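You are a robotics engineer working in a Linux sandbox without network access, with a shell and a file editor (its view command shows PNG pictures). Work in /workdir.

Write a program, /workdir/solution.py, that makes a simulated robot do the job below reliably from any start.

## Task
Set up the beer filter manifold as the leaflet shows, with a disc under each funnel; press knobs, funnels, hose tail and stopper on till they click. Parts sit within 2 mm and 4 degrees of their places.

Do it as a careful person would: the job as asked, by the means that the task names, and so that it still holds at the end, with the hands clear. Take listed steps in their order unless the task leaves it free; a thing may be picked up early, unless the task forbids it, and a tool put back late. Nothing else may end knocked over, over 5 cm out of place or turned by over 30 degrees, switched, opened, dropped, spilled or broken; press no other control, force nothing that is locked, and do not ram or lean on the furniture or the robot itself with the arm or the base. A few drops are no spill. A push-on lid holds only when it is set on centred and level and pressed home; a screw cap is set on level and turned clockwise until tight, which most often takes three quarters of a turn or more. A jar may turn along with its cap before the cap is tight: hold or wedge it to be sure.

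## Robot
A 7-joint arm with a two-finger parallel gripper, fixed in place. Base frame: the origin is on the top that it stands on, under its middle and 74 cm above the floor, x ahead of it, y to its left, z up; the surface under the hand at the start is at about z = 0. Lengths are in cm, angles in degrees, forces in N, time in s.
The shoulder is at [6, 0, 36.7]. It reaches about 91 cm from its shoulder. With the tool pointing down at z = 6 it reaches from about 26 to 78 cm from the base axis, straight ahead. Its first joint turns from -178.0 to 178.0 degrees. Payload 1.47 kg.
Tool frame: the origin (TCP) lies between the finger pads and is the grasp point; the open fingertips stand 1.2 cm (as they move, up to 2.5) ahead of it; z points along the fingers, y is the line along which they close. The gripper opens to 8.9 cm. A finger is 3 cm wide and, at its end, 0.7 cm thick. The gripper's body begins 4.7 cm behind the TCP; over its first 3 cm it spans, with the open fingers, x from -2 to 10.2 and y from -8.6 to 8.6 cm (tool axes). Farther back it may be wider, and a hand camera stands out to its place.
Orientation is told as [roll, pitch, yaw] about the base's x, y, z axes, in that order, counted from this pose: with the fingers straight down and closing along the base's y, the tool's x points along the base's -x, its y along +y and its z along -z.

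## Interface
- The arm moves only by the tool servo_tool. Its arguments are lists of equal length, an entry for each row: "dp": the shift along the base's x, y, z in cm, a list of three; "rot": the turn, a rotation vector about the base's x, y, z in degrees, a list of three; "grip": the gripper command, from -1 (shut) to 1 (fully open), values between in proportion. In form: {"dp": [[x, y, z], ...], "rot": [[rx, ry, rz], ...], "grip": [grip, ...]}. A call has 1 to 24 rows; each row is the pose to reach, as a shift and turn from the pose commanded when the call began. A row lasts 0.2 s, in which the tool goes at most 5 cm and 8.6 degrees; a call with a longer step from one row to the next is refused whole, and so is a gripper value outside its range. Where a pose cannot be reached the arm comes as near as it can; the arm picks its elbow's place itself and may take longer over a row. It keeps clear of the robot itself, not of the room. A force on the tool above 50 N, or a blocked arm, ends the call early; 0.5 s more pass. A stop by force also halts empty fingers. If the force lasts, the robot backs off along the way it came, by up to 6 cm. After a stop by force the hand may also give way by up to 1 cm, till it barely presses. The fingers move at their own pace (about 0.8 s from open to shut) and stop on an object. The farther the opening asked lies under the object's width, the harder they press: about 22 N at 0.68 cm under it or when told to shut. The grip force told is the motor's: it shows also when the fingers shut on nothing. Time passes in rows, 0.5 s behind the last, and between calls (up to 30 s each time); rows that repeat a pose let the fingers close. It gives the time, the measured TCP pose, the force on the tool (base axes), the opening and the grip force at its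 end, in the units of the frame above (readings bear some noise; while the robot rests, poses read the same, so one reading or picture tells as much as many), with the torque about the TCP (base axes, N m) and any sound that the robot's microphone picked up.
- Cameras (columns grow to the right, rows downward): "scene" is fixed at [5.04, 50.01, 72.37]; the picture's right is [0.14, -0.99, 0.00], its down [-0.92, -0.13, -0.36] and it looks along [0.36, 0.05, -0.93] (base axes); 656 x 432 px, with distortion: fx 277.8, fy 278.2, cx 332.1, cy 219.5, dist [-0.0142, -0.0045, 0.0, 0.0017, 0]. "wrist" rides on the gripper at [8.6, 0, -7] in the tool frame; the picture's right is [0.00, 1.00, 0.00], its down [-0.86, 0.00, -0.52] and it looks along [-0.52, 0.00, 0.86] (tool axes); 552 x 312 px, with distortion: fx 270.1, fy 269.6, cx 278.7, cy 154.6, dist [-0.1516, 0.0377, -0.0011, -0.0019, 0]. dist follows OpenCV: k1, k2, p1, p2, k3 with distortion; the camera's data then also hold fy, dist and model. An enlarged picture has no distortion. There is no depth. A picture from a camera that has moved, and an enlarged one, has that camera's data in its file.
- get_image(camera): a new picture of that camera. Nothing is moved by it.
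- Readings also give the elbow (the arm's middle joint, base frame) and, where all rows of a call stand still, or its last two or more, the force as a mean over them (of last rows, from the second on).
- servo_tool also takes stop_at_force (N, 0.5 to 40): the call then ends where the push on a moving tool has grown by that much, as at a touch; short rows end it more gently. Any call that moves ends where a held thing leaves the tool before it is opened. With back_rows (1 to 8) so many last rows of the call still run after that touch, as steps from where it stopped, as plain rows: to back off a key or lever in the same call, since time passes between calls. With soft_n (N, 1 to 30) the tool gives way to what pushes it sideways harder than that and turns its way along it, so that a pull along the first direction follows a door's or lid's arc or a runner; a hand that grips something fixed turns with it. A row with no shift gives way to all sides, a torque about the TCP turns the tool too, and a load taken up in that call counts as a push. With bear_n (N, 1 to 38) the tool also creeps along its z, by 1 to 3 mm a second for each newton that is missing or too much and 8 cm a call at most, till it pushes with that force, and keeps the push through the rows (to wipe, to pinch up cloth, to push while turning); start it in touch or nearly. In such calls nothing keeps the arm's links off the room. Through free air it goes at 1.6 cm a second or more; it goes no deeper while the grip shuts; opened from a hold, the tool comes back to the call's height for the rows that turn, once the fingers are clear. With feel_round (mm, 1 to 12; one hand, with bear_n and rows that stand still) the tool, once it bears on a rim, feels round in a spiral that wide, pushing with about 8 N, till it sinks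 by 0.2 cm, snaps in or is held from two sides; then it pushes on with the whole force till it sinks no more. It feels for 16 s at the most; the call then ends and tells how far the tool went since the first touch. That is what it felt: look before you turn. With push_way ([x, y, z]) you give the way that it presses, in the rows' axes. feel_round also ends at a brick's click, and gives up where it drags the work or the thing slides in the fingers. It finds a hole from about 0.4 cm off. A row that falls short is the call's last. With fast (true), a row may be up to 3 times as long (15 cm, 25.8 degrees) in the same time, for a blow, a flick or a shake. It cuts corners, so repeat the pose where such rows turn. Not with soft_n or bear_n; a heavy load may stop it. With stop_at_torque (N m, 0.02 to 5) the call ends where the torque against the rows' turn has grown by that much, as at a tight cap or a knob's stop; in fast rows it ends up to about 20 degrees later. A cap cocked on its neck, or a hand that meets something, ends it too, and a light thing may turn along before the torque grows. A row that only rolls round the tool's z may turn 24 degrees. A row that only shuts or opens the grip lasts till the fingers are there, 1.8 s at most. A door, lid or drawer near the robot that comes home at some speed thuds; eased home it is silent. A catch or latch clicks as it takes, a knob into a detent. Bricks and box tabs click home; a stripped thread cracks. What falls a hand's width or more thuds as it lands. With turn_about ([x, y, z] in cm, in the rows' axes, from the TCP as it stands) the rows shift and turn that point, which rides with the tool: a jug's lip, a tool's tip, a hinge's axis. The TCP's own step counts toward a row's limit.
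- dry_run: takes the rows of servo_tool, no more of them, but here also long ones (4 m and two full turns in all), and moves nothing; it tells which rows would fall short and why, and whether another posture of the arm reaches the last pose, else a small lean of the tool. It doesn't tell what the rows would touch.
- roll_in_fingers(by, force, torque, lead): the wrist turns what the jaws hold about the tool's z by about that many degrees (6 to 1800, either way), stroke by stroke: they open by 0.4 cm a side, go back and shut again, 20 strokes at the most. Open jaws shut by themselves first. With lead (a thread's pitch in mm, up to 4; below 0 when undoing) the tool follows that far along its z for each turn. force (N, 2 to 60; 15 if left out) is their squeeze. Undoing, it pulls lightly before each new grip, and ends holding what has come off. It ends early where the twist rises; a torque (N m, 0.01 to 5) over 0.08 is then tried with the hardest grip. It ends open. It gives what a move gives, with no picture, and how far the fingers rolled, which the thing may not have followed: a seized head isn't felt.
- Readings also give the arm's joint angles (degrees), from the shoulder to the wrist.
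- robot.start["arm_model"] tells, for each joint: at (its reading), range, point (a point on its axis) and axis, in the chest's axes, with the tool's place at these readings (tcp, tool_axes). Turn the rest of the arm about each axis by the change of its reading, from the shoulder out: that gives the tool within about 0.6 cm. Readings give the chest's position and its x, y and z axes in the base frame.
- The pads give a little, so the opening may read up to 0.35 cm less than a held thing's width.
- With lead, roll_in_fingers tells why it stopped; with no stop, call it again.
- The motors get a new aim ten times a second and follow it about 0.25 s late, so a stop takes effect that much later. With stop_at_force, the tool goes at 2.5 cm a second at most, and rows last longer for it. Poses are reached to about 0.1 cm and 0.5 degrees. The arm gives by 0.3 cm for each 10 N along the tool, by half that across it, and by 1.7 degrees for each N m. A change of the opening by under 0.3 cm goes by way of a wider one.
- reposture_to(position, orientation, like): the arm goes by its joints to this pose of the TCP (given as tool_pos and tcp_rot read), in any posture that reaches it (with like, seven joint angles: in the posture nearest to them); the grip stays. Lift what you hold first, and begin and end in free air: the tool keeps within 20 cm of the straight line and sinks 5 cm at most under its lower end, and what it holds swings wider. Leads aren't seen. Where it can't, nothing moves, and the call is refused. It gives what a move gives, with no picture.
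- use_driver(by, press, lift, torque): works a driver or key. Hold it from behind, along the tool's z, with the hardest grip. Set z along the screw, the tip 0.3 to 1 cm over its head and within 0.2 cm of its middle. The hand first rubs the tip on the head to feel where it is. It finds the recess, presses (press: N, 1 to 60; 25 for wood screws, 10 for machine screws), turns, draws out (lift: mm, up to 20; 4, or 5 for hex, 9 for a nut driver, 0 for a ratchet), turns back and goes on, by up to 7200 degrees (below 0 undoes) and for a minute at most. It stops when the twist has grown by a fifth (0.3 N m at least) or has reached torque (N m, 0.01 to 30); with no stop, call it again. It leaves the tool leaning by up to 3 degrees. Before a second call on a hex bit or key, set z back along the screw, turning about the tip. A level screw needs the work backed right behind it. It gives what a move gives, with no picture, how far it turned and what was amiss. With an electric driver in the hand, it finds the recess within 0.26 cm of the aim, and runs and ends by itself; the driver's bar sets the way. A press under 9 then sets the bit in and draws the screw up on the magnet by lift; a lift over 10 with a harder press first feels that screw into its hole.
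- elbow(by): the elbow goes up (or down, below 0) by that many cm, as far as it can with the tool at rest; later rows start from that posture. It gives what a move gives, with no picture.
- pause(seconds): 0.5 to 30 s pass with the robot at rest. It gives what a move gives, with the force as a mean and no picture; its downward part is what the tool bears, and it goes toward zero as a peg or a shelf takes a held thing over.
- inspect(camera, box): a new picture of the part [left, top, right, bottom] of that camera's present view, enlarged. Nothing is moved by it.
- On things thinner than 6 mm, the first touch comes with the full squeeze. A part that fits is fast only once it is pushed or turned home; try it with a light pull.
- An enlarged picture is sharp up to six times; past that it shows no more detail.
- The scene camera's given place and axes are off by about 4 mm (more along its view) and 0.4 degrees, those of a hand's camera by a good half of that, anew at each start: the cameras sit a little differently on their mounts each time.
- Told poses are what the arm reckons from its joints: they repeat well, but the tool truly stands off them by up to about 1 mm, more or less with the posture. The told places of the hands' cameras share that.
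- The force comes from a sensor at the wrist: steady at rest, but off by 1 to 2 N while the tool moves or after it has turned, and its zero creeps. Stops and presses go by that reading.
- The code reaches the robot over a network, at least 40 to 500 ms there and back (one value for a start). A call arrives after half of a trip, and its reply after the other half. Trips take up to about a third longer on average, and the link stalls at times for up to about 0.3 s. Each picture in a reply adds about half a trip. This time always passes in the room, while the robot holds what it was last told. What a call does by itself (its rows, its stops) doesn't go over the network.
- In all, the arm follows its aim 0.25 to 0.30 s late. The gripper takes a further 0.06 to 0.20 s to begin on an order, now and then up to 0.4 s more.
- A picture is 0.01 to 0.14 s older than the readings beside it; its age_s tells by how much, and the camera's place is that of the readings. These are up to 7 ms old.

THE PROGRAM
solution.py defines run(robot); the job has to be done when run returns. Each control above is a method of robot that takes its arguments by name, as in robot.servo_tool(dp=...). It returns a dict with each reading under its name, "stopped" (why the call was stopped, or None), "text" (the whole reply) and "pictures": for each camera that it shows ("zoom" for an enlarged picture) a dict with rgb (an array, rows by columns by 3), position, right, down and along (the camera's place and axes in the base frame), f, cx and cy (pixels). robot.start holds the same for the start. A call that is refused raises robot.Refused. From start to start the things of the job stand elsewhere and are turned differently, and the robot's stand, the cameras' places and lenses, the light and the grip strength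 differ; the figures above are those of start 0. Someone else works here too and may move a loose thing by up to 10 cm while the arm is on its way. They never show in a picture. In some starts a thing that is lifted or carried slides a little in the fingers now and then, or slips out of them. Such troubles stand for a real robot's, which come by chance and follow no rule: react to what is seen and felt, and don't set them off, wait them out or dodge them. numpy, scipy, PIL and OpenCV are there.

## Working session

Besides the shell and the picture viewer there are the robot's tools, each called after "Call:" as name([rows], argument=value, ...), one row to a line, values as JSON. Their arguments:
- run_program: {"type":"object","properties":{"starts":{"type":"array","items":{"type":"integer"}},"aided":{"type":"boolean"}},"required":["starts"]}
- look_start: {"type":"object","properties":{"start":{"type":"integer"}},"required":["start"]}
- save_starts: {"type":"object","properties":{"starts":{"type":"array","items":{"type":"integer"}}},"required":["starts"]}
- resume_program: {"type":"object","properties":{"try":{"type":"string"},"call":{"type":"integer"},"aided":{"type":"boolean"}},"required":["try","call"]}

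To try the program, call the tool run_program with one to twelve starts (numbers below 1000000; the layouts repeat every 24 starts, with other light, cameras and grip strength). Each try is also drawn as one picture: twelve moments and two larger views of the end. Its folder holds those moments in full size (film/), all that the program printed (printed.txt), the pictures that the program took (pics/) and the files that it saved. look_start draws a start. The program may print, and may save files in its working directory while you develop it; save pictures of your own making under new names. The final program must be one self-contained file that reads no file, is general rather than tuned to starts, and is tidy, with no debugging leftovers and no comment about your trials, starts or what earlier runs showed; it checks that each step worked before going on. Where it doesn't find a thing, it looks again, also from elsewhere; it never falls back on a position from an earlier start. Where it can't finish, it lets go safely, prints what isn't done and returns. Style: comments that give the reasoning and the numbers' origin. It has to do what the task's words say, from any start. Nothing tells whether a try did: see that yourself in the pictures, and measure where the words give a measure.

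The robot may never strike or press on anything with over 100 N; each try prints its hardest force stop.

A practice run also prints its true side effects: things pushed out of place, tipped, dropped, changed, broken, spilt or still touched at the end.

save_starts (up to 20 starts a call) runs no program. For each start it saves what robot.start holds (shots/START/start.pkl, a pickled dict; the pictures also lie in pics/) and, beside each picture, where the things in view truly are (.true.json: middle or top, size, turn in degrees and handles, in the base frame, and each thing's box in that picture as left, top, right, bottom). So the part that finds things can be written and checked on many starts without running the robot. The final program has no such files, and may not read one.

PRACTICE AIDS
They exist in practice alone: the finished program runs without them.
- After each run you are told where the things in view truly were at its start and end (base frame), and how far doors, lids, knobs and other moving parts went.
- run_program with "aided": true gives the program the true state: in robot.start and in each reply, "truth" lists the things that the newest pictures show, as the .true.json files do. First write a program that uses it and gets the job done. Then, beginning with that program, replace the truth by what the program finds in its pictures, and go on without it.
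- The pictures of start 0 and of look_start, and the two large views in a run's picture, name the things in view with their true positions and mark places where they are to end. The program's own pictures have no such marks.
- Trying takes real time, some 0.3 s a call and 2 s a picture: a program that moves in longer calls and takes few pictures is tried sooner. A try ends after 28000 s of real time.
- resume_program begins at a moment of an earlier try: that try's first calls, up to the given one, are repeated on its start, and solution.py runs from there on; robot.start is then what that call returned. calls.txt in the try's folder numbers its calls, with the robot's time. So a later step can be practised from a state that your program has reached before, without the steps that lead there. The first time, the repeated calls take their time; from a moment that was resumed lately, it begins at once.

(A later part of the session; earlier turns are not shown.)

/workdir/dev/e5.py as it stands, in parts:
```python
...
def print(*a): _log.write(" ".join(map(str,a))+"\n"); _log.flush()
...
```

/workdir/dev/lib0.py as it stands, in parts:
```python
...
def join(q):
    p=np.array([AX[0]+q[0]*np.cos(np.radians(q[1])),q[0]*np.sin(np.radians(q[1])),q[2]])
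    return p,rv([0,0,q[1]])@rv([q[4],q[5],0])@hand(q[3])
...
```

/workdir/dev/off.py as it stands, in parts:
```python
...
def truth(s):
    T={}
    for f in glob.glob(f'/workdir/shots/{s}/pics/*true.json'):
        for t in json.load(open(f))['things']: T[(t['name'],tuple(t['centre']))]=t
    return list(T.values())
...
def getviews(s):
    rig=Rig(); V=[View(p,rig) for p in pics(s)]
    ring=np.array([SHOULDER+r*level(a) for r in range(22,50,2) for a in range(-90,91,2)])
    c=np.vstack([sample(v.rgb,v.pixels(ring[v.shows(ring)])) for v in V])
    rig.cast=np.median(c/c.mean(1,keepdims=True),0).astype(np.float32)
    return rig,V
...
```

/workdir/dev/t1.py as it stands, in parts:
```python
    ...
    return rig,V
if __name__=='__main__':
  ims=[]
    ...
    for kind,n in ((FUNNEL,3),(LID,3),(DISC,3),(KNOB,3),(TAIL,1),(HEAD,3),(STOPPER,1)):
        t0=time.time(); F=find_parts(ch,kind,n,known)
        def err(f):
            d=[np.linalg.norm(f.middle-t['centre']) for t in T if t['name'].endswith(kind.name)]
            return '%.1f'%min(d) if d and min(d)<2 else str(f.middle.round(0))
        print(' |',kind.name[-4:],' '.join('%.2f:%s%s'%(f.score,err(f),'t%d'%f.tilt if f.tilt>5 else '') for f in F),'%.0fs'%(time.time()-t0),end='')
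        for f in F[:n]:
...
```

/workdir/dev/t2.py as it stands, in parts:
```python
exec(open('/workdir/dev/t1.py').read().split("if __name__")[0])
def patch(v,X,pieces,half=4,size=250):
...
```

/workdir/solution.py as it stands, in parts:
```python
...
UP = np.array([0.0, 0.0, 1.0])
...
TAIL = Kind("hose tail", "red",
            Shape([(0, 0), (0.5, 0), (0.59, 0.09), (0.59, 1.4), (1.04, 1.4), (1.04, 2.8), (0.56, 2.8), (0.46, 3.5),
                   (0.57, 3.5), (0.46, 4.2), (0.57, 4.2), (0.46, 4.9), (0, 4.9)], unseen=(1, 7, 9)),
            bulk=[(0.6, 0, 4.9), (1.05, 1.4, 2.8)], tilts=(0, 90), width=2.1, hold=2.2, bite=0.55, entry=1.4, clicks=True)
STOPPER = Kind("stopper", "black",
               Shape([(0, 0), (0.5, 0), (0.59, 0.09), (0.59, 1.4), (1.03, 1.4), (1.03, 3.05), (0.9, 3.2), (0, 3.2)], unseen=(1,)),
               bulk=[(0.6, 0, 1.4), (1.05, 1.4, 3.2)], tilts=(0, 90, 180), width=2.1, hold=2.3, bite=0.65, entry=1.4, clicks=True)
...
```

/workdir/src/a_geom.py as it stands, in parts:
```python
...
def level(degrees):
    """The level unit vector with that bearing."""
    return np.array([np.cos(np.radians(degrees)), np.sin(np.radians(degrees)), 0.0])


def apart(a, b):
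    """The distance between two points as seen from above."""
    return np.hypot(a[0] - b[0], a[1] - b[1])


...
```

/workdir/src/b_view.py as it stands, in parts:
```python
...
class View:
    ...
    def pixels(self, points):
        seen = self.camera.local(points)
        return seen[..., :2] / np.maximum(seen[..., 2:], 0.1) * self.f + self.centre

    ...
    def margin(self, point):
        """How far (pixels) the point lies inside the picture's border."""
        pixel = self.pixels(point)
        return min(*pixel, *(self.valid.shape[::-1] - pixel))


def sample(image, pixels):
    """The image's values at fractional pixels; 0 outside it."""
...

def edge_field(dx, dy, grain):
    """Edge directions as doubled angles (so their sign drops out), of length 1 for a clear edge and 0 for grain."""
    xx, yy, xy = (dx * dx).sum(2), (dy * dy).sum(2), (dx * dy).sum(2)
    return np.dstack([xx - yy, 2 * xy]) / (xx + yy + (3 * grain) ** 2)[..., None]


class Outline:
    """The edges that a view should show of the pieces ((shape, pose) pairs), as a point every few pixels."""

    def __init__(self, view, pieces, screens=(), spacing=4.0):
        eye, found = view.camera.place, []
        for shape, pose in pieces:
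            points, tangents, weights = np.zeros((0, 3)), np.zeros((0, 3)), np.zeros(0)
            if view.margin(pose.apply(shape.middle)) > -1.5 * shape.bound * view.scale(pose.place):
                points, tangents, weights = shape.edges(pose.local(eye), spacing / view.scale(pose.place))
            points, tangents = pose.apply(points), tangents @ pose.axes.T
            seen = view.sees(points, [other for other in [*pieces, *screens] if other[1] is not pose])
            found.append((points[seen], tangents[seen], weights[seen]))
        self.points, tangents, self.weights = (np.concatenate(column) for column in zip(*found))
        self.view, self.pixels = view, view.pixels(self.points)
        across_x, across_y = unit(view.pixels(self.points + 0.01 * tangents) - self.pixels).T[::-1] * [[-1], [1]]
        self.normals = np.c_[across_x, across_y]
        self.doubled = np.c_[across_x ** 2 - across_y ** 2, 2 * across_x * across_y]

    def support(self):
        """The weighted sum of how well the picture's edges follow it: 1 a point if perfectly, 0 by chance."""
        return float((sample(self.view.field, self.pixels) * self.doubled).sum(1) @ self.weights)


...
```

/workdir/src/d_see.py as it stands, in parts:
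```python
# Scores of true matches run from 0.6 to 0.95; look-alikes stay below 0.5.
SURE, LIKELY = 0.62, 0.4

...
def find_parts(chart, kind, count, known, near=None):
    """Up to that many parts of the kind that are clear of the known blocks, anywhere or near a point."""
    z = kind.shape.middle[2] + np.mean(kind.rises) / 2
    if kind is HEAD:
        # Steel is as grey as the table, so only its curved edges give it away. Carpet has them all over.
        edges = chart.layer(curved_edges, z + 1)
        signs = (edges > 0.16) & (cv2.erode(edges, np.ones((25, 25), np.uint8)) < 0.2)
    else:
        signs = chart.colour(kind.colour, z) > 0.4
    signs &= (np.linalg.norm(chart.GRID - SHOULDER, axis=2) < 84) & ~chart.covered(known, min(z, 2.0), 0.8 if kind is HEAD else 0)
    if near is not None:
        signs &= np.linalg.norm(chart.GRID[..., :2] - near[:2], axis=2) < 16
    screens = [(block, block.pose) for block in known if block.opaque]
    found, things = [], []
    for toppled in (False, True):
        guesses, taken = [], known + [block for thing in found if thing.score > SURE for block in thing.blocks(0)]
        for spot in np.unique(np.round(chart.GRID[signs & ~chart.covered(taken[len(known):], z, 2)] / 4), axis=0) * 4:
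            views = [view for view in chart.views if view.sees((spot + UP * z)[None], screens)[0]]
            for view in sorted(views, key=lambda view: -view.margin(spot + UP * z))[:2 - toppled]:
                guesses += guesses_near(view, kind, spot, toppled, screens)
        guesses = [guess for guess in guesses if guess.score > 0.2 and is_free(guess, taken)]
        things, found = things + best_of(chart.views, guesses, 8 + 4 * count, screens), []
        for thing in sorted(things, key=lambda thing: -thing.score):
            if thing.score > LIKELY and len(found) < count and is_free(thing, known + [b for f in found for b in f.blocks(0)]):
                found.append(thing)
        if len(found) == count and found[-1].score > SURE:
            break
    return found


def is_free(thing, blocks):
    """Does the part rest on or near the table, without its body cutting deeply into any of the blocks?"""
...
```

View /workdir/dev/s.png

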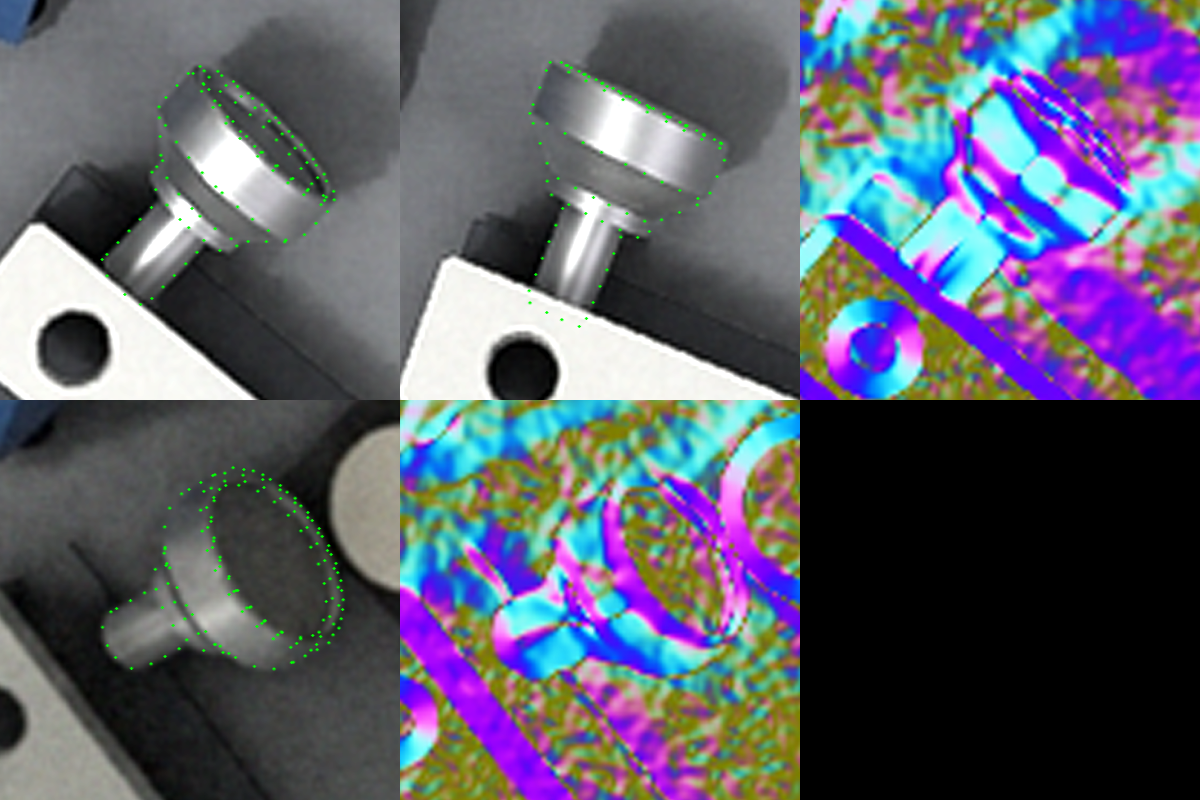

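```bash
cd /workdir; python - <<'E'
s=open('src/b_view.py').read()
a=s.index('def edge_field'); b=s.index('class Outline')
s=s[:a]+'''def edge_field(dx, dy, grain):
    """Edge directions as doubled angles (so their sign drops out): length 1 for a sharp edge, 0 for grain and shading."""
    xx, yy, xy = (dx * dx).sum(2), (dy * dy).sum(2), (dx * dy).sum(2)
    # Shading keeps its slope when it is blurred; an edge loses most of it.
    kept = (dx * cv2.GaussianBlur(dx, (0, 0), 3.5) + dy * cv2.GaussianBlur(dy, (0, 0), 3.5)).sum(2) / (xx + yy + 1e-6)
    return np.dstack([xx - yy, 2 * xy]) * (np.clip(3.5 * (1 - kept), 0, 1) / (xx + yy + (3 * grain) ** 2))[..., None]


'''+s[b:]
open('src/b_view.py','w').write(s)
E
python dev/t4.py 2>&1 | sed 's/np.float64//g'| cut -c1-250; python dev/t3.py | sed 's/np.float64//g'| cut -c1-250
cat > dev/t5.py <<'E'
exec(open('/workdir/dev/off.py').read())
for s in range(12):
    rig,V=getviews(s); out=[]
    for t in truth(s):
        if t['name']!='filter head': continue
        X=np.array(t['centre'])+UP*(2.4 if t['tilt']<5 else 0.5); o=[]
        for v in V:
            if v.margin(X)>40:
                def w(r):
                    P=np.array([X+rr*level(a) for rr in r for a in range(0,360,15)]); c=sample(v.rgb/rig.cast,v.pixels(P)); return np.median((c[:,0]-c[:,2])/c.max(1))
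                o.append('%.0f/%.0f'%(1000*w([.4,.8,1.2,1.6]),1000*w([3.6,4])))
        out.append(','.join(o[:3]))
    print(s,' | '.join(out))
E
python dev/t5.py
```

```text
0.6169461421006844 [ 22.81 -41.4    1.97] 75.56395644826559 -24.547644727298618 [(0.59), (0.57), (0.68)]
70 [(-30, 0.37, (0.3)), (-15, 0.41, (0.4)), (0, 0.25, (2.6)), (15, 0.18, (1.7)), (30, 0.18, (2.0))]
80 [(-30, 0.31, (0.4)), (-15, 0.4, (0.4)), (0, 0.24, (2.7)), (15, 0.19, (2.9)), (30, 0.2, (2.0))]
90 [(-30, 0.38, (0.1)), (-15, 0.32, (2.6)), (0, 0.24, (0.8)), (15, 0.14, (1.2)), (30, 0.19, (1.6))]
0.6602587684050367 [ 27.29 -13.28   2.04] 70.30954730976838 -9.762090592888066 [(0.65), (0.68)]
70 [(-30, 0.35, (0.7)), (-15, 0.6, (0.2)), (0, 0.43, (0.1)), (15, 0.29, (0.7)), (30, 0.23, (1.4))]
80 [(-30, 0.27, (0.2)), (-15, 0.36, (0.3)), (0, 0.26, (0.2)), (15, 0.25, (1.0)), (30, 0.19, (1.6))]
90 [(-30, 0.26, (0.5)), (-15, 0.31, (0.3)), (0, 0.33, (1.3)), (15, 0.22, (2.0)), (30, 0.18, (1.6))]
3 [(0.43, 90), (0.4, 0), (0.4, 0), (0.37, 70), (0.35, 90), (0.35, 70)]
[(0.62, 75, [22.8, -41.4, 1.9]), (0.46, 100, [22.6, -43.0, 2.3]), (0.31, 90, [22.7, -41.7, 2.2]), (0.3, 179, [25.6, -43.2, 2.5])] [1.0, 1.0, 1.0] [(0.6), (0.58), (0.67)]
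0.5614018 0.23943791
6 [(0.44, 90), (0.43, 90), (0.43, 0), (0.43, 0), (0.33, 90), (0.31, 90)]
[(0.57, 88, [31.9, -28.5, 1.2]), (0.38, 96, [32.5, -28.4, 1.1]), (0.17, 0, [32.3, -28.4, 1.4]), (0.16, 88, [31.8, -28.0, 1.2])] [1.0, 0.98, 0.99, 0.98, 0.99] [(0.63), (0.58), (0.69), (0.5), (0.49)]
7 [(0.48, 0), (0.48, 0), (0.48, 90), (0.36, 90), (0.3, 90), (0.28, 90)]
[(0.59, 90, [52.9, -11.9, 1.2]), (0.41, 93, [52.3, -12.1, 1.2]), (0.26, 0, [52.5, -12.1, 1.8]), (0.16, 97, [51.2, -13.0, 1.0])] [1.0, 1.0, 1.0] [(0.54), (0.64), (0.59)]
0 25/-11,64/nan | 34/-5,34/-3 | 31/-5,26/-4,28/-4
1 29/-6,31/-9,31/-8 | 29/9 | 32/4,30/5,30/6
2 27/-4,28/-4 | 31/6 | 30/2,26/5
3 25/-3,25/-2,27/-9 | 14/1 | 15/-0
4 17/-10,29/0 | 31/-15,29/-9 | 18/nan,10/-10
5 35/6 | 23/-5,27/nan | 39/8
6 33/9,33/10 | 24/-8 | 29/2,33/1
7 34/12,35/15,32/16 | 40/9,38/6,39/6 | 23/4,15/2
8 29/-8 | 31/3 | 20/-7
9 33/10,32/7,31/nan | 26/-14 | 33/-2,29/-6
10 28/-4 | 31/2,40/-4 | 28/2
11 42/9 | 42/17,43/16 | 23/8/workdir/dev/t5.py:10: RuntimeWarning: invalid value encountered in divide
  P=np.array([X+rr*level(a) for rr in r for a in range(0,360,15)]); c=sample(v.rgb/rig.cast,v.pixels(P)); return np.median((c[:,0]-c[:,2])/c.max(1))
```

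```bash
cd /workdir; python - <<'E'
s=open('src/d_see.py').read()
s=s.replace("SURE, LIKELY = 0.62, 0.4","SURE, LIKELY = 0.55, 0.38").replace("run from 0.6 to 0.95","run from 0.55 to 0.95")
s=s.replace("signs = (edges > 0.16) & (cv2.erode(edges, np.ones((25, 25), np.uint8)) < 0.2)","signs = (edges > 0.1) & (cv2.erode(edges, np.ones((25, 25), np.uint8)) < 0.15)")
s=s.replace("best_of(chart.views, guesses, 8 + 4 * count, screens)","best_of(chart.views, guesses, (10 + 4 * count) * (1 + 2 * toppled), screens)")
open('src/d_see.py','w').write(s)
s=open('dev/t1.py').read()
s=s.replace("if __name__=='__main__':","""_b=best_of
ALL=[]
def best_of(*a,**k):
    r=_b(*a,**k); ALL.extend(r); return r
if __name__=='__main__':""").replace("t0=time.time(); F=find_parts","ALL.clear(); t0=time.time(); F=find_parts").replace("'%.0fs'%(time.time()-t0),end='')","'(%.2f)'%max([0]+[a.score for a in ALL if all(apart(a.middle,f.middle)>3 for f in F) and is_free(a,known)]),'%.0fs'%(time.time()-t0),end='')")
s=s.replace("'%.2f:%s%s'%(f.score,err(f),","'%.2f%s%s'%(f.score,'' if err(f)[0]=='0' or kind in(TAIL,STOPPER) else err(f),")
open('dev/t1.py','w').write(s)
E
export OMP_NUM_THREADS=1 OPENBLAS_NUM_THREADS=1; (python dev/t1.py 0 1 2 3 5 6 > dev/o1.txt 2>&1 &  python dev/t1.py 4 7 8 9 10 11 > dev/o2.txt 2>&1; wait); cat dev/o1.txt dev/o2.txt | grep -v leaf | cut -c1-260
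```

```text
 | nnel 0.91 0.90 0.88 (0.16) 1s | lid 0.94 0.94 0.93 (0.13) 1s | disc 0.99 0.99 0.99 (0.20) 2s | knob 0.87 0.86 0.85 (0.00) 1s | tail 0.78 (0.00) 0s | head 0.84 0.78 0.70 (0.32) 5s | pper 0.82 (0.29) 4s
 | nnel 0.94 0.94 0.94 (0.12) 1s | lid 0.96 0.96 0.95 (0.12) 1s | disc 0.99 0.99 0.99 (0.09) 2s | knob 0.91 0.86 0.85 (0.00) 1s | tail 0.86 (0.00) 0s | head 0.85 0.81 0.67 (0.27) 5s | pper 0.85 (0.39) 3s
 | nnel 0.92 0.91 0.88 (0.11) 1s | lid 0.97 0.96 0.96 (0.02) 1s | disc 0.99 0.99 0.99 (0.12) 2s | knob 0.91 0.91 0.83 (0.00) 0s | tail 0.83 (0.00) 0s | head 0.77 0.73 0.67 (0.36) 6s | pper 0.89 (0.41) 3s
 | nnel 0.92 0.90 0.86 (0.06) 1s | lid 0.96 0.96 0.95 (0.04) 1s | disc 1.00 0.99 0.99 (0.11) 1s | knob 0.90 0.85 0.84 (0.00) 0s | tail 0.74 (0.00) 0s | head 0.72 0.71 0.58[-14.  31.   2.]t89 (0.54) 67s | pper 0.80 (0.36) 3s
 | nnel 0.93 0.90 0.88 (0.18) 1s | lid 0.96 0.96 0.96 (0.00) 1s | disc 1.00 0.99 0.99 (0.11) 2s | knob 0.92 0.91 0.90 (0.00) 0s | tail 0.83 (0.00) 0s | head 0.80 0.73 0.72 (0.54) 5s | pper 0.88 (0.44) 3s
 | nnel 0.92 0.85 0.79 (0.05) 1s | lid 0.96 0.96 0.95 (0.02) 1s | disc 1.00 0.99 0.99 (0.11) 2s | knob 0.90 0.90 0.83 (0.00) 0s | tail 0.57t87 (0.09) 2s | head 0.79 0.78 0.70 (0.36) 5s | pper 0.88 (0.58) 3s
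 | nnel 0.90 0.87 0.86 (0.10) 2s | lid 0.94 0.94 0.94 (0.01) 1s | disc 0.99 0.99 0.98 (0.20) 2s | knob 0.89 0.87 0.86 (0.00) 1s | tail 0.82 (0.00) 0s | head 0.72 0.68 0.66t70 (0.55) 67s | pper 0.84 (0.34) 3s
 | nnel 0.93 0.92 0.90 (0.18) 1s | lid 0.97 0.96 0.95 (0.00) 1s | disc 0.99 0.99 0.99 (0.10) 2s | knob 0.93 0.90 0.89 (0.00) 0s | tail 0.59t89 (0.05) 2s | head 0.83 0.82 0.73 (0.21) 4s | pper 0.88 (0.41) 2s
 | nnel 0.93 0.92 0.91 (0.09) 1s | lid 0.96 0.95 0.92 (0.01) 1s | disc 0.99 0.99 0.99 (0.13) 1s | knob 0.93 0.91 0.90 (0.00) 0s | tail 0.82 (0.00) 0s | head 0.80 0.74 0.71 (0.48) 4s | pper 0.85 (0.34) 2s
 | nnel 0.92 0.91 0.87 (0.10) 1s | lid 0.95 0.95 0.95 (0.00) 1s | disc 0.99 0.99 0.99 (0.30) 2s | knob 0.91 0.89 0.89 (0.00) 0s | tail 0.85 (0.00) 0s | head 0.82 0.82 0.76 (0.32) 5s | pper 0.87 (0.28) 3s
 | nnel 0.91 0.91 0.89 (0.10) 1s | lid 0.97 0.96 0.96 (0.00) 1s | disc 1.00 1.00 0.99 (0.13) 2s | knob 0.92 0.92 0.86 (0.00) 0s | tail 0.92 (0.00) 0s | head 0.83 0.76 0.75 (0.42) 5s | pper 0.90 (0.48) 3s
 | nnel 0.93 0.93 0.91 (0.11) 1s | lid 0.96 0.94 0.93 (0.12) 1s | disc 0.99 0.99 0.99 (0.21) 2s | knob 0.90 0.90 0.88 (0.00) 0s | tail 0.79 (0.00) 0s | head 0.80 0.77 0.76 (0.37) 5s | pper 0.90 (0.37) 3s
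```

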